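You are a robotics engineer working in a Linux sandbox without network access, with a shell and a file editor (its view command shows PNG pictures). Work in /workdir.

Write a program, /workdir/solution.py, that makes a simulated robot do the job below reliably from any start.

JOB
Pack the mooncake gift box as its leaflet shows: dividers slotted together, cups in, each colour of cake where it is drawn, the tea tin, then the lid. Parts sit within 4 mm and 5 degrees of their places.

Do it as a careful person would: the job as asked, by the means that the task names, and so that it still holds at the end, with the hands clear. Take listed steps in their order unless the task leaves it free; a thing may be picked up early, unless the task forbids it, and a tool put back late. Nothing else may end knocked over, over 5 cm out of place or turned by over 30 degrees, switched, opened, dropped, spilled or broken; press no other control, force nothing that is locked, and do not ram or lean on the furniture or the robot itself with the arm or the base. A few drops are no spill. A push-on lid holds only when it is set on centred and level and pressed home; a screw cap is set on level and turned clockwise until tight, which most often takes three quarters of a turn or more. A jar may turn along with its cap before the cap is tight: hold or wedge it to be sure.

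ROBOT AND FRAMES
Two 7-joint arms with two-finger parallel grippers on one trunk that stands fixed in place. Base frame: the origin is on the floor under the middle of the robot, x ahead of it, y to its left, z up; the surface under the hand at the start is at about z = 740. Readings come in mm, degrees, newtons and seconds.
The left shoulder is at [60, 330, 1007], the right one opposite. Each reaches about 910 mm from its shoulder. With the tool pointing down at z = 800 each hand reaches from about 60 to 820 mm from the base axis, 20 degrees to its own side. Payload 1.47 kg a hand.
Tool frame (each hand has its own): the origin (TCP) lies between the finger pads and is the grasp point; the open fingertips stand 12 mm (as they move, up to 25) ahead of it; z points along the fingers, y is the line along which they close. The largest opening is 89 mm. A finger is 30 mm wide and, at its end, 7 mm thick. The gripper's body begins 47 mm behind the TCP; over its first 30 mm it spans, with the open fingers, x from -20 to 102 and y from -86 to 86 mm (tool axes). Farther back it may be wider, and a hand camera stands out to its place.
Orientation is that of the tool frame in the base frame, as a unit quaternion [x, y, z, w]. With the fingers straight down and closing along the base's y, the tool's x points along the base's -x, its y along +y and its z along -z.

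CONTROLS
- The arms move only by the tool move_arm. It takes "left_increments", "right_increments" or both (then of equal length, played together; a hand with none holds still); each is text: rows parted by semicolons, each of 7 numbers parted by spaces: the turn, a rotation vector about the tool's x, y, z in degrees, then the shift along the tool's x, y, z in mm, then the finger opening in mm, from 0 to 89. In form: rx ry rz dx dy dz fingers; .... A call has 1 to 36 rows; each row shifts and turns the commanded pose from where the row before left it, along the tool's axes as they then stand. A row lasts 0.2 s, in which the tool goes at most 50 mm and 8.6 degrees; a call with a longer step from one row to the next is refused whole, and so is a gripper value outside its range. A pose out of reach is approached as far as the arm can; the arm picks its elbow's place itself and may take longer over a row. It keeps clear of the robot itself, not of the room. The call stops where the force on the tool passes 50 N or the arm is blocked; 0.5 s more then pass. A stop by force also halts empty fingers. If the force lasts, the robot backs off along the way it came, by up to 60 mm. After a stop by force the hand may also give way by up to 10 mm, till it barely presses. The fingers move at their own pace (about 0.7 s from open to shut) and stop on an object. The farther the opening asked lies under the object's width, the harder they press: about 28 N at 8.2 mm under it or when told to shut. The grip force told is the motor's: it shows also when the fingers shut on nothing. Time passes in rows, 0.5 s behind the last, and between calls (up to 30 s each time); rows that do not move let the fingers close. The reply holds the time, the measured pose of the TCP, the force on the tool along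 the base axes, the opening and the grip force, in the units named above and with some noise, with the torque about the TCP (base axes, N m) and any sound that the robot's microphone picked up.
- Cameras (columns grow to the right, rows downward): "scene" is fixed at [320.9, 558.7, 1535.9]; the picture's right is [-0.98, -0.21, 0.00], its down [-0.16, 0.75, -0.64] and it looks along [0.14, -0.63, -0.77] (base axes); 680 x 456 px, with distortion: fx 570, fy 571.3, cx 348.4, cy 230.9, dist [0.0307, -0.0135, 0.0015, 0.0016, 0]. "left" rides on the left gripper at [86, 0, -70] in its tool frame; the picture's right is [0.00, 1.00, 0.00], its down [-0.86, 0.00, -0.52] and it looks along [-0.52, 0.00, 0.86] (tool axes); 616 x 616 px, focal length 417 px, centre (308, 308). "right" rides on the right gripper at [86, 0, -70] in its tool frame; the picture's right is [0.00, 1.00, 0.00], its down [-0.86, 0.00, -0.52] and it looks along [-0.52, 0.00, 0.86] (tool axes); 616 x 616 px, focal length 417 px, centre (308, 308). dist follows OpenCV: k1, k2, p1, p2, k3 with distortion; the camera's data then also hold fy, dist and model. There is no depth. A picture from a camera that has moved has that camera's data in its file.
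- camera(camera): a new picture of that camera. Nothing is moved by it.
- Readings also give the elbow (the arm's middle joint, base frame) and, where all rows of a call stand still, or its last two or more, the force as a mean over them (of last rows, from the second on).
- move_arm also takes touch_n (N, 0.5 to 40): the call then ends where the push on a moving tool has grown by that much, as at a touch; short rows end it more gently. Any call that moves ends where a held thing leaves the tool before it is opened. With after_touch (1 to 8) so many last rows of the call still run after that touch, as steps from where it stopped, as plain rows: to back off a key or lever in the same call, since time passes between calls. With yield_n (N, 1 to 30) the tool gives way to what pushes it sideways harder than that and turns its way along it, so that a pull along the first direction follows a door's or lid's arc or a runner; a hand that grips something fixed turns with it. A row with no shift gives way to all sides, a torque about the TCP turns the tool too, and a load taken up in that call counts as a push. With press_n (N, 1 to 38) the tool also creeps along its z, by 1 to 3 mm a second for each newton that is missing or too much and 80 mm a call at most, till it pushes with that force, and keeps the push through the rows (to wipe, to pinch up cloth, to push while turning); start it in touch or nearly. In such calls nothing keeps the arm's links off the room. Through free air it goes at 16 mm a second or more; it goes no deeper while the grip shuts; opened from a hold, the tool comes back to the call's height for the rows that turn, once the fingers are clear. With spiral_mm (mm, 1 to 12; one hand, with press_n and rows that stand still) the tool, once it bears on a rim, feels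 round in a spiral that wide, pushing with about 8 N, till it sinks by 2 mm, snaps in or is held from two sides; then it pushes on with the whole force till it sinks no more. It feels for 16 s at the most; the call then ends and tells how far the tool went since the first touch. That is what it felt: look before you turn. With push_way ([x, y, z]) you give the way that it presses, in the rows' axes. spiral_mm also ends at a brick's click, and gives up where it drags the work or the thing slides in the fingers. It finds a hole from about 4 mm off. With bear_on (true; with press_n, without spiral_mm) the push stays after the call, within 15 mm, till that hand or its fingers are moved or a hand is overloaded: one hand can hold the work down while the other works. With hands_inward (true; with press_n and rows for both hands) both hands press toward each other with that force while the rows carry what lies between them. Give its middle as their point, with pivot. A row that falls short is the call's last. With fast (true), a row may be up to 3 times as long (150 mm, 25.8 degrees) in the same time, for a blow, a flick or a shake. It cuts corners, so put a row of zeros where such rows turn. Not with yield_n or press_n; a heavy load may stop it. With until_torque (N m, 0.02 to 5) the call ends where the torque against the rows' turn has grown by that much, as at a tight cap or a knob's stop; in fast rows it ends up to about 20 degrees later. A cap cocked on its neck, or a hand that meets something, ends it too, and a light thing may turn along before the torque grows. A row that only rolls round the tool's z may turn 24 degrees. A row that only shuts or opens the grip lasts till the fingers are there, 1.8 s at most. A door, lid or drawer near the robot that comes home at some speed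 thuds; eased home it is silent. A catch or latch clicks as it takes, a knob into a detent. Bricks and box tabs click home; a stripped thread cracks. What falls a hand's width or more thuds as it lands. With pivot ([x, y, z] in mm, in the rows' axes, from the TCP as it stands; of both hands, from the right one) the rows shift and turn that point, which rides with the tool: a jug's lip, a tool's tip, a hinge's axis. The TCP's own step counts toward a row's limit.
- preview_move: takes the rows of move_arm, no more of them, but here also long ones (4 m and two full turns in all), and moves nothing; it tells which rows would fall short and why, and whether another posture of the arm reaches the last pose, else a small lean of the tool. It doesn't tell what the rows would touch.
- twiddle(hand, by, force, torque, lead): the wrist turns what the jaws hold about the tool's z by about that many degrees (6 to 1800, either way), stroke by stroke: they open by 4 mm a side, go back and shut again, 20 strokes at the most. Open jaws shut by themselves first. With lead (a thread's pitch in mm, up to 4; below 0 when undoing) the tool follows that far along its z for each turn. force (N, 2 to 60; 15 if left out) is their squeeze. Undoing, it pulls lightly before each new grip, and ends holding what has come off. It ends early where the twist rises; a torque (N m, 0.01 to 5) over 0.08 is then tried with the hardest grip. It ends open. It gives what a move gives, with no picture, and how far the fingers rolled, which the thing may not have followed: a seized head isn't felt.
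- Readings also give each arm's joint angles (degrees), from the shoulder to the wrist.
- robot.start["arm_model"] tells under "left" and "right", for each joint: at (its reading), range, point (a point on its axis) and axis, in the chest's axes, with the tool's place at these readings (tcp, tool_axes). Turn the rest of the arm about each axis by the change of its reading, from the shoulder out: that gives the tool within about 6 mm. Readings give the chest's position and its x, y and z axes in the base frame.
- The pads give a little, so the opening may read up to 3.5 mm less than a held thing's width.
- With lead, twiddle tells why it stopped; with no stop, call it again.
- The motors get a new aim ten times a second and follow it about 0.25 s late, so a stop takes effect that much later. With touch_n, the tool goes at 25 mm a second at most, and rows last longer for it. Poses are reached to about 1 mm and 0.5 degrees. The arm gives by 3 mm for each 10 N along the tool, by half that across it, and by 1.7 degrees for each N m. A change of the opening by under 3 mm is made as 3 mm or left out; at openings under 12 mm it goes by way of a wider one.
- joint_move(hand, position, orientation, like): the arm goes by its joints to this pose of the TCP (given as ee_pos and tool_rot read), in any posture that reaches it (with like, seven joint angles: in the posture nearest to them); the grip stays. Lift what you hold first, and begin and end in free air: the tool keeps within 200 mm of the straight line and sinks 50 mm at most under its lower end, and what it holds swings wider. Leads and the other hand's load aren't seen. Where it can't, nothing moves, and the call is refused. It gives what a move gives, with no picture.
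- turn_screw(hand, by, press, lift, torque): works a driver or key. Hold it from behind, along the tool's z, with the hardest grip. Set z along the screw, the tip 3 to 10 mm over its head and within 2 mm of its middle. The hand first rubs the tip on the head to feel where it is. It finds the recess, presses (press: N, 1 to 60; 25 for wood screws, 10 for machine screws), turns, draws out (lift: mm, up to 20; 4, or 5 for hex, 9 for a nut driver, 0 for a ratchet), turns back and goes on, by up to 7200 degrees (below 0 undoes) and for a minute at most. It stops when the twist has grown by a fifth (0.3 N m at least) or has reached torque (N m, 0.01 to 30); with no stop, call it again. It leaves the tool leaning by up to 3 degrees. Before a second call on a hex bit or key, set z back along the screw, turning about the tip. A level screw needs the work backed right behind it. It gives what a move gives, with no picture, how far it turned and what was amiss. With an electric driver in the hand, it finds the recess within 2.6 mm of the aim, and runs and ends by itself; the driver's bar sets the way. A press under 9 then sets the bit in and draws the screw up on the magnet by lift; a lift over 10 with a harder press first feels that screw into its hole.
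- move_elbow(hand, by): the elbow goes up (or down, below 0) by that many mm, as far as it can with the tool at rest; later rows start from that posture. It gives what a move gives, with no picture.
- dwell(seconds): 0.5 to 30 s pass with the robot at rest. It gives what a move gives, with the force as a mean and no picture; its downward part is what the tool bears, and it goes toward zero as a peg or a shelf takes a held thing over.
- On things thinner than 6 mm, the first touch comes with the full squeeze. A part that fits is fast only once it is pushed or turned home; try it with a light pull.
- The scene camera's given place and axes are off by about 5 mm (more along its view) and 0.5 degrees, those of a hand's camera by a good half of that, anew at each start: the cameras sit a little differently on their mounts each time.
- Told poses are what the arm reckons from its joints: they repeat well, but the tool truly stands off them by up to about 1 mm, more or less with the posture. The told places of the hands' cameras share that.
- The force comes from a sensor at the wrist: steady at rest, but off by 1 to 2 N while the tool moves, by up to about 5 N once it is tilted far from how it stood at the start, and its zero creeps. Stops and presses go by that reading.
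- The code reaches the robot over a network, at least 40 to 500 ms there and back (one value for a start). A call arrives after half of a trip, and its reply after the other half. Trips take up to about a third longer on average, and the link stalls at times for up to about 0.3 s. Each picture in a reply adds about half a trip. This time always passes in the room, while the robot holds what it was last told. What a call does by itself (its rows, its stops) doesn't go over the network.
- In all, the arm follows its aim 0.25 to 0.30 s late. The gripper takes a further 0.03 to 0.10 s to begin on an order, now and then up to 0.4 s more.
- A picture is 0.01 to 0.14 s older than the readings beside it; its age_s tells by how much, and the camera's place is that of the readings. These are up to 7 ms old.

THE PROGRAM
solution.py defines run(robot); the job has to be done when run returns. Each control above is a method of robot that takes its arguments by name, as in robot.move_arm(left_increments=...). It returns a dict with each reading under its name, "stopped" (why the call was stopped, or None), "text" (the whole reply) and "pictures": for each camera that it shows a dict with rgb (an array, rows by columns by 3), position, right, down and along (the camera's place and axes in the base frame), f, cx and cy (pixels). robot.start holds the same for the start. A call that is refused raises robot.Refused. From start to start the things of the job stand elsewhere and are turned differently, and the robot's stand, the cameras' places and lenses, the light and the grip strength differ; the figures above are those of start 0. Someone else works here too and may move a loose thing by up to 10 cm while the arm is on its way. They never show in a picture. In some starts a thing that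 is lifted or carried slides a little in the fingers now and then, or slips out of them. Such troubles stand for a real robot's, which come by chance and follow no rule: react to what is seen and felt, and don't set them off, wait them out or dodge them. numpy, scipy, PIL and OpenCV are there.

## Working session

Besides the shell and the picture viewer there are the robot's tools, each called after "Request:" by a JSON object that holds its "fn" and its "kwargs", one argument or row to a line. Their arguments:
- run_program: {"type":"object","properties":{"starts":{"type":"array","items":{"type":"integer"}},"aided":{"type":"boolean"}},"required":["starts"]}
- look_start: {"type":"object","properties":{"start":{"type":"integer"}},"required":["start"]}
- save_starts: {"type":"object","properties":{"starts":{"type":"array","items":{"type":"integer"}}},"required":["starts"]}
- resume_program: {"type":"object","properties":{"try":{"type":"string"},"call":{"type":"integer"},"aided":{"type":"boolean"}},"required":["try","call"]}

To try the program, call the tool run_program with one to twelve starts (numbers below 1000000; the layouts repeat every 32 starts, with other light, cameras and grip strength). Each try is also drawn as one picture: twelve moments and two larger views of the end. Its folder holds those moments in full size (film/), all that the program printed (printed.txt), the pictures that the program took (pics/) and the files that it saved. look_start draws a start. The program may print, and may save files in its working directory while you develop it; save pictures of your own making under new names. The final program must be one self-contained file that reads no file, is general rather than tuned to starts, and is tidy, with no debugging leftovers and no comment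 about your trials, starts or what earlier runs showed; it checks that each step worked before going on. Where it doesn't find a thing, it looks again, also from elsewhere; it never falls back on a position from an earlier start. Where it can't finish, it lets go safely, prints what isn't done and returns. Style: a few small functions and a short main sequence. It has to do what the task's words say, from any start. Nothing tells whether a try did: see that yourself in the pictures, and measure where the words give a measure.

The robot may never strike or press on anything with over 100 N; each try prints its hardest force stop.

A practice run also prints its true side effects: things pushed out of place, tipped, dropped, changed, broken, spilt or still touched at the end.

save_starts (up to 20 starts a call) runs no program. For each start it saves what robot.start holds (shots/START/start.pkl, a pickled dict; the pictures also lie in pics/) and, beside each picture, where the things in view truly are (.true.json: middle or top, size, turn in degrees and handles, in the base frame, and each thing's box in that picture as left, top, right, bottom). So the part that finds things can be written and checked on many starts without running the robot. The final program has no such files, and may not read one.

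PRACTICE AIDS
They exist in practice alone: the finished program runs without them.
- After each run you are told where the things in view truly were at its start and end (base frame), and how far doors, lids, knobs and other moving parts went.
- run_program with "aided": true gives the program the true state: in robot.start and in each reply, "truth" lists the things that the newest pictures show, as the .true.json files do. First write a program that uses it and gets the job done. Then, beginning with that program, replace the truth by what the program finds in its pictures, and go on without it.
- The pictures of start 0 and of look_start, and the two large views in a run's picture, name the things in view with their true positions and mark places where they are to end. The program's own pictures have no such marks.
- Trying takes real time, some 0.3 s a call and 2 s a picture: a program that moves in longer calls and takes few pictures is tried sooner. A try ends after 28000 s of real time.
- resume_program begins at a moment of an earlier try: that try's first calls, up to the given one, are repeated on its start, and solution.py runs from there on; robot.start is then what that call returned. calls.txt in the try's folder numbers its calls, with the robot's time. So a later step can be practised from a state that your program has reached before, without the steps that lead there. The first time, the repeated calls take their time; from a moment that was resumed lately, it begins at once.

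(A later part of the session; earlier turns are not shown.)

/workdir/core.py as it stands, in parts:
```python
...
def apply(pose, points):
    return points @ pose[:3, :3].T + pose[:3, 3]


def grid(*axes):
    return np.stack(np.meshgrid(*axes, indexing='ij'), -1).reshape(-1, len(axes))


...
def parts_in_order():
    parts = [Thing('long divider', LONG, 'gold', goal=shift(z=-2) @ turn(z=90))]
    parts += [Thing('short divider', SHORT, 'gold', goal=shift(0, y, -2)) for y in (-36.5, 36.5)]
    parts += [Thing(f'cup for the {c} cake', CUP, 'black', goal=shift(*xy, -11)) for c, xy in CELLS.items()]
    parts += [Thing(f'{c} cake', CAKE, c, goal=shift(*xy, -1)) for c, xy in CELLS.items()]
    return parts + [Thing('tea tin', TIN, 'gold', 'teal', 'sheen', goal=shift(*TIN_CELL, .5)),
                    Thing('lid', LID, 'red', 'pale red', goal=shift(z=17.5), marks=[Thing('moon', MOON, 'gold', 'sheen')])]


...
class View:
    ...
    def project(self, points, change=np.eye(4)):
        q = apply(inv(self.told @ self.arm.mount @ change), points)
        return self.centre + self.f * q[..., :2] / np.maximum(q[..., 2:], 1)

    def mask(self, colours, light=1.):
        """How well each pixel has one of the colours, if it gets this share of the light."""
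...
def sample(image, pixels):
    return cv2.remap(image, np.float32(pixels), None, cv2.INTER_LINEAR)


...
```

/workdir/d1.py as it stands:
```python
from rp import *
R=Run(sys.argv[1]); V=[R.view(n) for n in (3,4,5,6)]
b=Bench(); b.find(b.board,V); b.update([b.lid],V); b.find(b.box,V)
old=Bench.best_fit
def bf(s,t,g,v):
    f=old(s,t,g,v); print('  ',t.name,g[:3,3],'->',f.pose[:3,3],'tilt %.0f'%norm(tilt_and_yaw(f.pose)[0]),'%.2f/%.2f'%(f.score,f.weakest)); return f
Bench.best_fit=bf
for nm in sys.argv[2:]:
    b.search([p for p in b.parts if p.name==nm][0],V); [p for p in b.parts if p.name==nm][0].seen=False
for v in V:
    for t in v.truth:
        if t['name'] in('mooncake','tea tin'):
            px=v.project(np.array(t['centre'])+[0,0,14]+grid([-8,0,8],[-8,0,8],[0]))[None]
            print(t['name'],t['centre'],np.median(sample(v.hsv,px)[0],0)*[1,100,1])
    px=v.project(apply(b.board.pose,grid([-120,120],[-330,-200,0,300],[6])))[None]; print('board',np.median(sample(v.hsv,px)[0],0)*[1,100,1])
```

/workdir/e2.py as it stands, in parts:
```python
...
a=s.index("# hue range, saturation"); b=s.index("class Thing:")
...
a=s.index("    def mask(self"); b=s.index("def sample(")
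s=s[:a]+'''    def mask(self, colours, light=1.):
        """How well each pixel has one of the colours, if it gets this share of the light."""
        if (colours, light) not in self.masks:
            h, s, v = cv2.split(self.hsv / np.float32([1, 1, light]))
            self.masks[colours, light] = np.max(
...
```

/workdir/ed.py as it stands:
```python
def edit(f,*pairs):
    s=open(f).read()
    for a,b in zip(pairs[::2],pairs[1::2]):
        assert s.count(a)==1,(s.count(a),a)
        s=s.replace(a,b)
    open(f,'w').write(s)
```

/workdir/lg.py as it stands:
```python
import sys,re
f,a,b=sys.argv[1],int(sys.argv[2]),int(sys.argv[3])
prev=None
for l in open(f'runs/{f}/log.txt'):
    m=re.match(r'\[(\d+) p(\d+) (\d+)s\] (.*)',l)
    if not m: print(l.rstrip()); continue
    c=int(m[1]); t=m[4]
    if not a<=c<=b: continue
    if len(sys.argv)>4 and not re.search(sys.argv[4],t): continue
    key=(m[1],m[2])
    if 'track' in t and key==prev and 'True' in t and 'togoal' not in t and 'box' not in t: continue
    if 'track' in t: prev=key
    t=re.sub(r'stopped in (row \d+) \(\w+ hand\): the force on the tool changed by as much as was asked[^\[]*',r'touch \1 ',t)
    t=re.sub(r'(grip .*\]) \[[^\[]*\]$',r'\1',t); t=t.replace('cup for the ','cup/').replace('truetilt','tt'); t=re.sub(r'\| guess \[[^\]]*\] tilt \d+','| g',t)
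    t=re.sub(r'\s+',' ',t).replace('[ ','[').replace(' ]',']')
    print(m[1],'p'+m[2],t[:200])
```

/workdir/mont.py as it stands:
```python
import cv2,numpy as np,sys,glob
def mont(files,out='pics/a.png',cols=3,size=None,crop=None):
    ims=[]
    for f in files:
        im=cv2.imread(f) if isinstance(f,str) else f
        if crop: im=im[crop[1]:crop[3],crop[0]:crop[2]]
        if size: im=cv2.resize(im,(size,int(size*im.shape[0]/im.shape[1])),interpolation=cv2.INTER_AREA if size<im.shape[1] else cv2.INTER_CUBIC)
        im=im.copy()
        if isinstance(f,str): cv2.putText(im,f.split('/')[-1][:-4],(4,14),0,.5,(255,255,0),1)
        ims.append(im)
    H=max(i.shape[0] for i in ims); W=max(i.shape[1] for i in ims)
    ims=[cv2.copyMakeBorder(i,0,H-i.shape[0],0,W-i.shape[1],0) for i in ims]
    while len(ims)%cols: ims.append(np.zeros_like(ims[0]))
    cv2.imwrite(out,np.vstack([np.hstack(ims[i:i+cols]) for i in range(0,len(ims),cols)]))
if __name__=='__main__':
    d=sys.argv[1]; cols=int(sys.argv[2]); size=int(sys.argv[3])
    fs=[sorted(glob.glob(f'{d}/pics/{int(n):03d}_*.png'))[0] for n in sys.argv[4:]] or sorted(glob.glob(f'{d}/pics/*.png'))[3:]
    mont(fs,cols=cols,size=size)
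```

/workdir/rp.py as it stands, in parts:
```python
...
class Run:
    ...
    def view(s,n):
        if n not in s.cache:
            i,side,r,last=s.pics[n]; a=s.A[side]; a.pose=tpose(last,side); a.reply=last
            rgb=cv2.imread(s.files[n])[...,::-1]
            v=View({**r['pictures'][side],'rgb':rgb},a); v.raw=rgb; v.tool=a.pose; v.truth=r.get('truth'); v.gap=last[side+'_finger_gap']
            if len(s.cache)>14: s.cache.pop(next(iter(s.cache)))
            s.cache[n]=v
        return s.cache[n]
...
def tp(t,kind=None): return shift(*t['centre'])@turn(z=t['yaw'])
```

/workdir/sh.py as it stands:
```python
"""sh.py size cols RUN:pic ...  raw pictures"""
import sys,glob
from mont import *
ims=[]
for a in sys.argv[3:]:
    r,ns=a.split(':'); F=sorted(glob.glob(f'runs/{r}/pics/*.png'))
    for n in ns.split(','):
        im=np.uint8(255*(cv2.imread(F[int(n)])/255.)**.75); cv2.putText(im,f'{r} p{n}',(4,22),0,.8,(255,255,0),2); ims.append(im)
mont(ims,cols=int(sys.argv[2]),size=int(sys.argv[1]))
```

```bash
cd /workdir && python3 ev.py '022_*'; python3 lg.py 022_start59 0 125 | grep -v 'cup\|cake' | cut -c1-170; python3 sh.py 400 4 022_start59:3,4,19,20,21,22,23,24
```

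```text
runs/022_start51 15 worst ('cake cup', 2) 2.5 dz 0.0 tilt 0 yaw 1.0 all [2.5 2.5 2.  1.7 1.5 1.5]
runs/022_start52 15 worst ('cake cup', 4) 1.6 dz 0.0 tilt 0 yaw 1.0 all [1.6 1.4 1.1 1.  0.8 0.7]
runs/022_start53 15 worst ('cake cup', 4) 2.0 dz 0.0 tilt 0 yaw 1.0 all [2.  1.7 1.5 1.3 1.2 1. ]
runs/022_start54 15 worst ('lid', 0) 1.4 dz 0.0 tilt 0 yaw 0.0 all [1.4 1.3 1.2 0.8 0.8 0.8]
runs/022_start56 15 worst ('cake cup', 3) 1.7 dz 0.0 tilt 0 yaw 1.0 all [1.7 1.4 1.2 0.8 0.8 0.8]
runs/022_start57 15 worst ('mooncake', 0) 1.8 dz 0.0 tilt 0 yaw 1.0 all [1.8 1.6 1.6 1.2 1.2 1.1]
runs/022_start58 15 worst ('cake cup', 2) 1.5 dz 0.0 tilt 0 yaw 1.0 all [1.5 1.4 1.3 1.3 1.1 1. ]
runs/022_start59 1 worst ('short divider', 0) 2.5 dz 0.0 tilt 0 yaw 0.0 all [2.5]
11 p6  search board [627.2 -15.8 746.] 0
11 p6  search lid [721.6 204.1 767.3] 1
11 p6  search box [571.7 -20.8 776.] 0
23 p12  calib 0.97/0.94 [2.42 -0.18 -3.31] [0.009 -0.006 0.057] [571. -12.8 776.] tilt 0 ERR [0. 0.2 0.] tt 0 dyaw 0.4
23 p12  calib 0.94/0.92 [-0.08 0.2 -0.28] [0.044 -0.025 0.216] [571.1 -12.8 776.] tilt 0 ERR [0.1 0.2 0.] tt 0 dyaw 0.2
37 p18  calib 0.96/0.93 [-0.81 -2.44 2.44] [0.406 -0.021 -0.181] [570.5 -13.7 776.] tilt 0 ERR [-0.5 -0.7 0.] tt 0 dyaw 0.0
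37 p18  calib 0.93/0.87 [0.05 0.19 -0.18] [0.03 0.017 -0.153] [570.6 -13.7 776.] tilt 0 ERR [-0.4 -0.7 0.] tt 0 dyaw 0.1
37 p18  track lid True 0.74/0.69/0.69 [721.2 208.5 761.5] tilt 0 ERR [0.2 -0.5 0.] tt 0 dyaw 0.1
37 p18  search long divider [510.2 276.6 770.] 0
37 p18  search short divider [552.1 238.2 770.] 0
37 p18  search short divider [597.7 238.3 770.] 0
37 p18  search tea tin [490.6 -252.4 772.5] 0
41 p20  track long divider True 0.60/0.65/0.35 [511. 277.6 770.] tilt 0 ERR [-87. 42.6 0.] tt 0 dyaw 0.2
41 p20 PLAN long divider left lean 0 [-9.2 94.3 380.8] [-35.6 120.7 550.9] to [570.6 -13.7 774.]
47 p20  grip 0 (1.5s): 2.7 24.6 [509.7 257.5 796.9] [-0.3, 0.3, 0.2]
50 p21  held long divider 0.56 moved [0.8 -0. 0.] [0. 0. 0.] [569.7 -13.9 850.1] tilt 0 ERR [-28.3 -248.9 80.1] tt 0 dyaw 0.1 | g ERR [-28.3 -249.7 80.1] tt 0 dyaw 0.1
50 p21  hoverbox 0.94/0.91 [570.5 -13.7 776.] tilt 0 ERR [-0.5 -0.7 0.] tt 0 dyaw 0.1
54 p21  stop: touch row 8 [569.5, -35.3, 843.3] [-0.6, 0.2, 1.5]
61 p21  grip 15 (1.6s): 15.0 0.0 [569.7 -33. 801.6] [-0.3, 0.4, 0.3]
72 p26  rebox 0.93/0.85 [0.1 0.1] [570.6 -13.6 776.] tilt 0 ERR [-0.4 0.4 0.] tt 0 dyaw 0.2
72 p26  track long divider True 0.39/0.28/0.40 [571.2 -13. 774.] tilt 0 ERR [-26.8 -248. 4.] tt 0 dyaw 0.3 togoal [0.7 -0.5 0.]
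72 p26 PACKED long divider
76 p28  track short divider True 0.97/0.98/0.92 [552.6 239.1 770.] tilt 0 ERR [-0.4 0.1 0.] tt 0 dyaw 0.2
76 p28 PLAN short divider left lean 0 [-13.3 98.5 429.5] [-38.1 33.3 538.6] to [567.6 -50. 774.]
82 p28  grip 0 (1.7s): 2.7 24.6 [550.7 214.1 796.6] [-0.1, 0.4, 0.1]
85 p29  held short divider 0.85 moved [-0.4 0.2 0.] [-0. 0. -0.2] [568.4 -49.8 850.4] tilt 0 ERR [-0.6 -0.8 -0.6] tt 0 dyaw 0.1 | g ERR [-0.2 -1. -0.6] tt 0 dyaw 0.3
85 p29  hoverbox 0.75/0.68 [570.7 -13.8 776.] tilt 0 ERR [-0.3 0.2 0.] tt 0 dyaw 0.3
88 p29  stop: touch row 8 [542.9, -48.6, 843.5] [0.1, 0.3, 0.7]
91 p29  stop: touch row 18 [544.3, -48.8, 819.6] [-0.1, 0.5, 0.6]
97 p29  stop: touch row 8 [542.5, -48.3, 843.3] [-0.1, 0.4, 0.5]
102 p29  stop: touch row 9 [543.5, -47.0, 842.8] [-0.5, 0.6, 1.3]
106 p29  stop: touch row 8 [542.9, -49.2, 842.9] [-0.4, 0.2, 0.5]
112 p29  stop: touch row 6 [546.2, -48.9, 849.1] [-0.2, 0.6, 0.1]
118 p29  stop: touch row 8 [540.8, -48.5, 843.0] [-0.3, 0.5, 0.6]
122 p29  stop: touch row 18 [545.5, -46.0, 819.8] [-0.2, 0.3, 0.7]
125 p29  stop: touch row 9 [541.0, -50.0, 842.9] [-0.5, 0.4, 0.5]
```

View /workdir/pics/a.png

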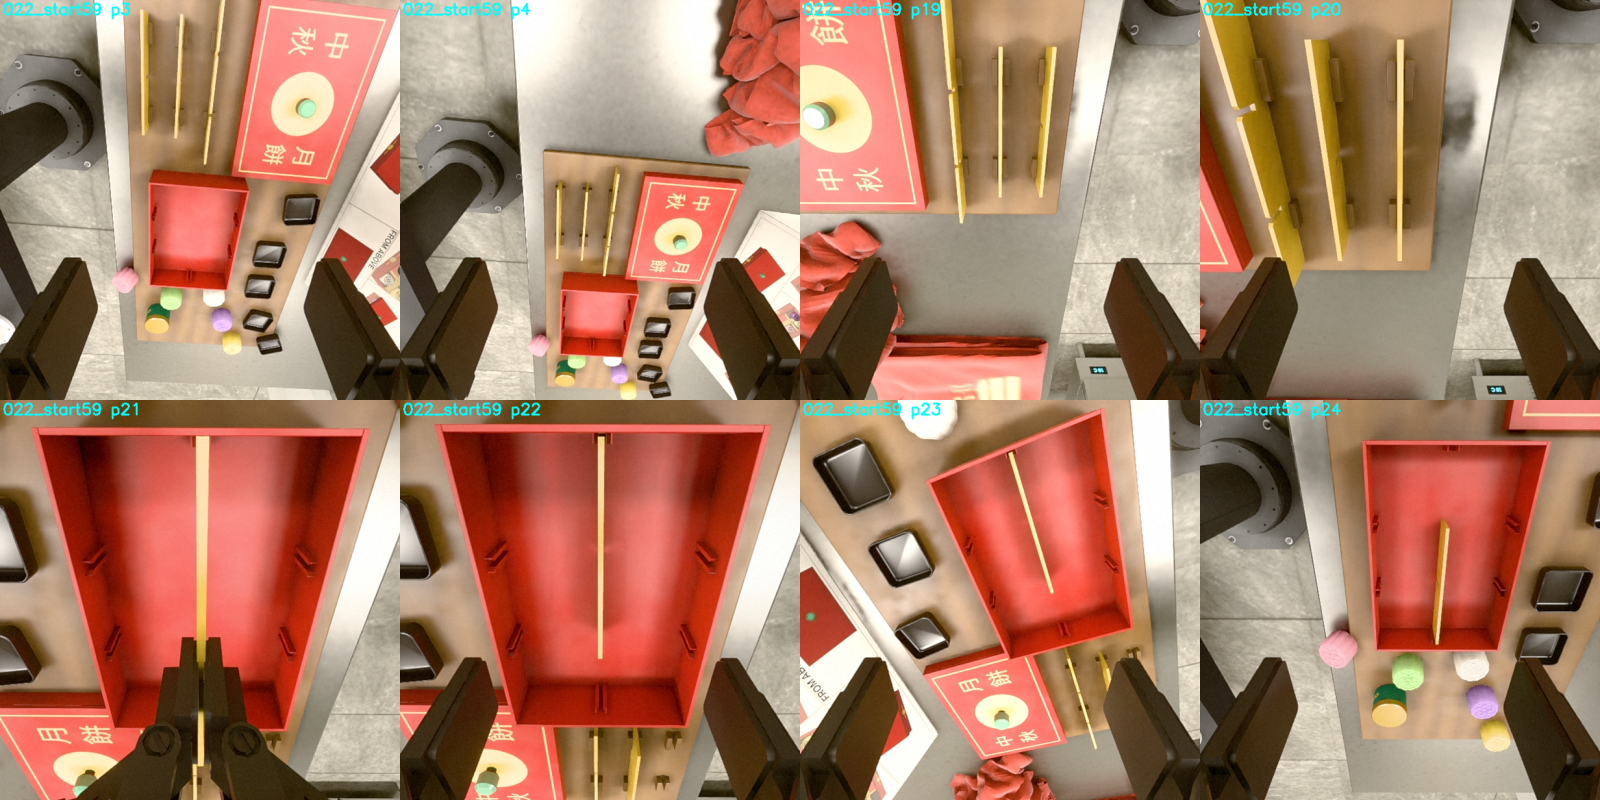

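```bash
cd /workdir && sed -i 's/^for v in V:/for v in []:/' d1.py && python3 d1.py 022_start59 'long divider' && python3 - <<'E'
from ed import edit
edit('core.py',"LONG, 'gold'","LONG, 'yellow', 'sheen'","SHORT, 'gold'","SHORT, 'yellow', 'sheen'")
E
echo; python3 d1.py 022_start59 'long divider' 'short divider'; python3 - <<'E'
from rp import *
R=Run('022_start59')
for n in (3,4,19,22):
    v=R.view(n)
    for t in v.truth:
        if 'divider' in t['name']:
            px=v.project(apply(tp(t),grid(np.arange(-60,61,10),[0],[18])))[None]; print(n,t['name'],np.median(sample(v.hsv,px.round())[0],0)*[1,100,1])
ims=[np.vstack([np.uint8(255*R.view(n).mask(c)) for c in (('gold',),('yellow','sheen'))]) for n in (3,4,19)]
cv2.imwrite('pics/a.png',cv2.resize(np.hstack(ims),None,fx=.7,fy=.7))
E
```

```text
   long divider [598. 240. 770.] -> [597.8 237.6 770. ] tilt 0 0.67/0.55
   long divider [594. 204. 770.] -> [597.5 233.8 770. ] tilt 0 0.66/0.56
   long divider [506. 208. 770.] -> [504.2 206.8 770. ] tilt 0 0.57/0.46
   long divider [510. 248. 770.] -> [510.2 276.6 770. ] tilt 0 0.68/0.55
   long divider [598. 276. 770.] -> [599.6 261.1 770. ] tilt 0 0.61/0.42

   long divider [598. 236. 770.] -> [597.7 234.1 770. ] tilt 0 0.80/0.64
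   long divider [594. 200. 770.] -> [597.7 233.2 770. ] tilt 0 0.79/0.63
   long divider [602. 276. 770.] -> [598.7 247.7 770. ] tilt 0 0.76/0.50
   long divider [506. 212. 770.] -> [504.3 207.2 770. ] tilt 0 0.59/0.46
   long divider [510. 260. 770.] -> [510.2 276.5 770. ] tilt 0 0.71/0.58
   short divider [594. 200. 770.] -> [595.7 212.5 770. ] tilt 0 0.90/0.71
   short divider [598. 240. 770.] -> [595.9 214.  770. ] tilt 0 0.88/0.66
   short divider [554. 244. 770.] -> [552.  238.3 770. ] tilt 0 0.86/0.81
   short divider [510. 244. 770.] -> [507.3 241.9 770. ] tilt 0 0.90/0.85
   short divider [602. 276. 770.] -> [599.8 260.4 770. ] tilt 0 0.84/0.57
3 long divider [ 44.8  27.9 223.7]
3 short divider [ 44.7  34.2 235.2]
3 short divider [ 44.7  34.9 233.7]
4 long divider [ 52.2  28.5 235. ]
4 short divider [ 51.1  29.3 223.9]
4 short divider [ 48.8  31.7 233. ]
19 long divider [ 54.5  27.1 236.1]
19 short divider [ 53.5  33.1 236.4]
19 short divider [ 56.6  29.7 235.4]
22 long divider [ 41.5  28.4 160.9]
22 short divider [ 40.   33.3 232.2]
22 short divider [ 43.3  48.6 231.6]
```

View /workdir/pics/a.png

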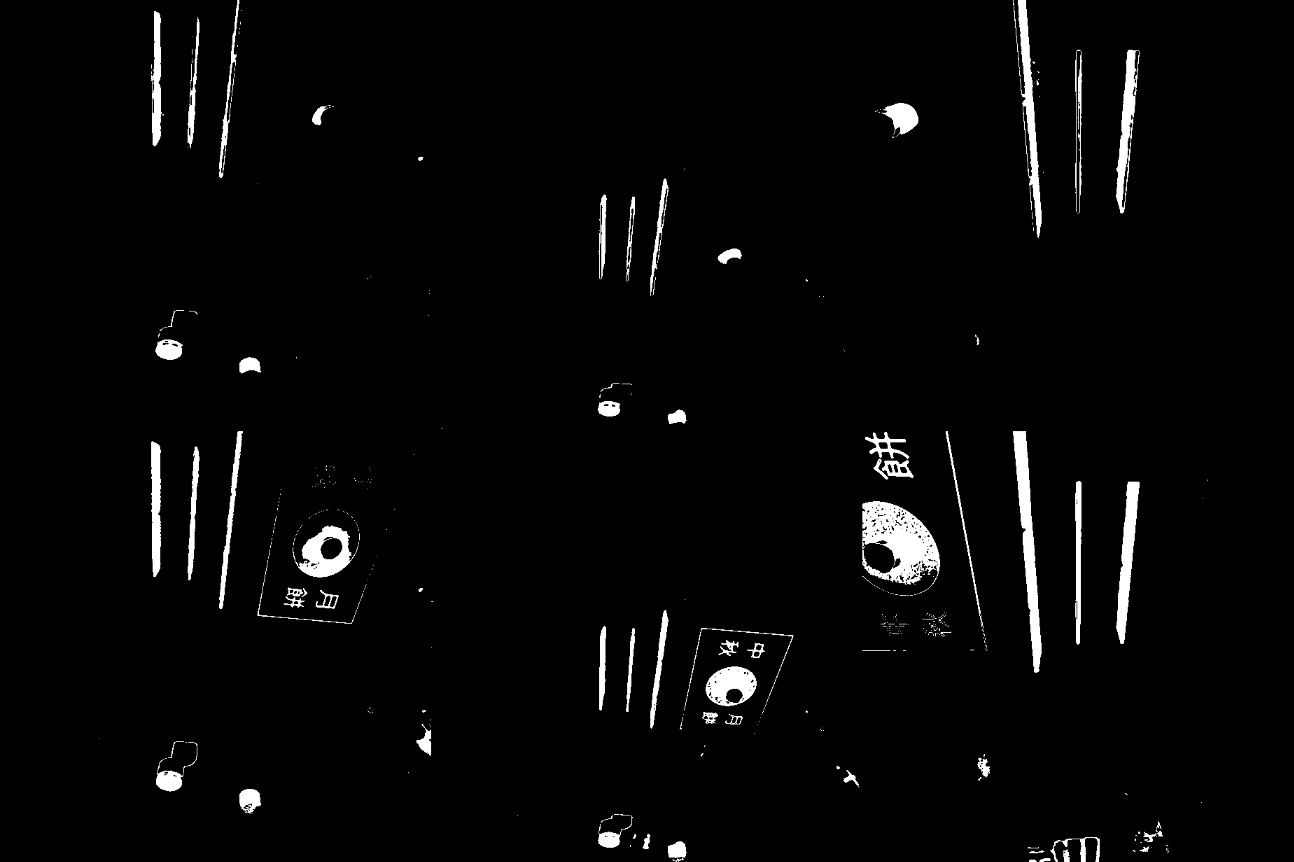

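```bash
cd /workdir && for s in 51 54 56; do python3 lg.py 022_start$s 0 999 'TROUBLE' | cut -c1-100; done; python3 lg.py 022_start51 38 215 'divider|stop|grip|box' | cut -c1-170
```

```text
135 p29 TROUBLE the short divider does not go down
379 p100 TROUBLE stopped in row 9 (right hand): the held thing left the tool; the commanded pose is 
652 p183 TROUBLE the lid is not where it was thought to be
324 p88 TROUBLE the cup/purple cake does not go down
359 p100 TROUBLE the hand met something on its way to the cup/purple cake
393 p113 TROUBLE the cup/purple cake is not in the hand
230 p71 TROUBLE the hand met something on its way to the cup/green cake
41 p20  track long divider True 0.96/0.95/0.88 [515.5 366. 770.] tilt 0 ERR [-0.5 1. 0.] tt 0 dyaw 0.5
41 p20 PLAN long divider left lean 0 [2. 93.5 383.4] [-26.2 121.7 454.6] to [532.6 116.4 774.]
47 p20  grip 0 (1.5s): 2.9 25.0 [517.5 346.6 796.9] [0.1, -0.4, 0.3]
50 p21  held long divider 0.53 moved [-0.9 0. 0.] [-0. 0. -0.] [532.3 115.8 851.4] tilt 0 ERR [0.3 0.8 -0.6] tt 0 dyaw 0.2 | g ERR [0.3 1.7 -0.6] tt 0 dyaw 0.2
50 p21  hoverbox 0.97/0.93 [532.2 116. 776.] tilt 0 ERR [0.2 0. 0.] tt 0 dyaw 0.5
53 p21  grip 15 (1.5s): 14.8 0.2 [534.2 97.5 802.2] [-0.2, -0.5, 0.4]
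64 p26  rebox 0.87/0.72 [-0.3 -0.3] [532.3 116.2 776.] tilt 0 ERR [0.3 0.2 0.] tt 0 dyaw 0.6
64 p26  track long divider True 0.79/0.60/0.58 [532. 116.6 774.] tilt 0 ERR [-0. 0.6 0.] tt 0 dyaw 0.7 togoal [0.5 0.2 0.]
64 p26 PACKED long divider
68 p28  track short divider True 0.80/0.84/0.73 [425.9 358.2 770.] tilt 0 ERR [-0.1 1.2 0.] tt 0 dyaw 0.5
68 p28 PLAN short divider left lean 0 [0.5 95. 294.5] [-29.3 34.8 442.7] to [535.8 79.8 774.]
71 p28  grip 0 (1.4s): 2.9 25.2 [428.4 333.2 796.1] [-0.2, -0.5, 0.8]
74 p29  held short divider 0.74 moved [-0.3 0.1 -0.] [-0. 0. -0.2] [535.4 79.3 850.3] tilt 0 ERR [0.4 0.3 13.3] tt 2 dyaw -0.7 | g ERR [0.7 0.2 13.3] tt 2 dyaw -0.5
74 p29  hoverbox 0.80/0.50 [532.2 116.6 776.] tilt 0 ERR [0.2 0.6 0.] tt 0 dyaw 0.6
79 p29  stop: touch row 19 [511.0, 76.7, 815.2] [-0.3, -0.9, 1.2]
83 p29  stop: touch row 20 [512.4, 76.7, 814.6] [-0.5, -0.3, 2.0]
89 p29  stop: touch row 19 [509.3, 76.7, 815.0] [-0.8, -0.7, 0.7]
95 p29  stop: touch row 20 [510.6, 78.3, 814.9] [0.0, -0.7, 1.3]
101 p29  stop: touch row 6 [511.2, 76.0, 846.5] [-0.6, -0.3, 0.3]
107 p29  stop: touch row 20 [513.7, 77.3, 814.7] [-0.6, -0.7, 0.8]
111 p29  stop: touch row 20 [508.5, 76.6, 814.5] [-0.3, -0.5, 1.0]
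116 p29  stop: touch row 18 [512.2, 79.1, 819.8] [0.2, -0.3, 0.0]
122 p29  stop: touch row 6 [509.8, 74.5, 846.5] [-0.7, -0.8, 1.5]
128 p29  stop: touch row 7 [512.6, 75.8, 845.7] [-0.3, -0.7, 0.6]
134 p29  stop: touch row 20 [509.2, 78.0, 814.8] [-0.3, -0.7, 1.2]
135 p29 TROUBLE the short divider does not go down
137 p29  stop: touch row 24 [428.5, 333.9, 820.7] [-0.2, -0.4, 0.8]
138 p29  grip 15 (1.4s): 14.8 0.1 [428.5 333.9 820.7] [0.2, -0.6, 0.1]
150 p33  track box True 0.68/0.61/0.59 [530.5 119.2 776.] tilt 0 ERR [0.5 3.2 0.] tt 0 dyaw 0.6
156 p36  rebox 0.94/0.87 [-1.1 -2.2] [529.4 117. 776.] tilt 0 ERR [-0.6 1. 0.] tt 0 dyaw 0.0
163 p39  rebox 0.93/0.84 [0.6 0.1] [530. 117. 776.] tilt 0 ERR [-0. 1. 0.] tt 0 dyaw 0.5
163 p39  track short divider True 0.76/0.45/0.72 [423.3 356.7 771.1] tilt 7 ERR [-0.7 -0.3 1.1] tt 12 dyaw 0.3
167 p41  track short divider True 0.90/0.92/0.86 [423.3 357.8 771.] tilt 12 ERR [-0.7 0.8 1.] tt 12 dyaw 0.5
167 p41 PLAN short divider left lean 0 [-0.4 95.9 234.8] [-29.3 35.8 441.] to [534.1 80.8 774.]
171 p41  grip 0 (1.5s): 3.2 24.8 [420. 332.4 797.5] [-0.1, -0.2, 0.9]
174 p42  held short divider 0.96 moved [-0.5 0.1 -0.] [-0. -0. -0.1] [532.9 80.1 850.3] tilt 0 ERR [-0.1 0.1 1.3] tt 0 dyaw 0.1 | g ERR [0.5 0.1 1.3] tt 0 dyaw 0.2
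174 p42  hoverbox 0.75/0.50 [529.9 117.3 776.] tilt 0 ERR [-0.1 1.3 0.] tt 0 dyaw 0.5
180 p42  grip 15 (1.4s): 14.8 0.0 [509.8 77.8 802.] [-0.1, -0.9, 0.2]
192 p47  rebox 0.88/0.80 [0. 0.3] [530. 117.3 776.] tilt 0 ERR [-0. 0.3 0.] tt 0 dyaw 0.8
192 p47  track short divider True 0.47/0.40/0.46 [534.6 81.5 774.] tilt 0 ERR [0.6 0.5 0.] tt 0 dyaw 0.3 togoal [0.4 0.4 0.]
192 p47 PACKED short divider
196 p49  track short divider True 0.90/0.93/0.88 [470.6 362.1 770.] tilt 0 ERR [-0.4 1.1 0.] tt 0 dyaw 0.4
196 p49 PLAN short divider left lean 0 [1. 94.5 339.] [-22.2 28.9 402.] to [525.7 153.6 774.]
199 p49  grip 0 (1.5s): 2.9 24.7 [472.9 337. 796.6] [0.6, -0.7, 0.3]
202 p50  held short divider 0.98 moved [0.1 -0. 0.] [-0. 0. 0.] [524.7 153.1 850.9] tilt 0 ERR [0.7 0.1 -0.1] tt 0 dyaw -0.3 | g ERR [0.7 0.1 -0.2] tt 0 dyaw -0.3
202 p50  hoverbox 0.87/0.50 [529.9 118. 776.] tilt 0 ERR [-0.1 1. 0.] tt 0 dyaw 1.0
208 p50  grip 15 (1.5s): 14.8 0.1 [501.3 150.2 801.4] [0.1, -0.5, 0.0]
```

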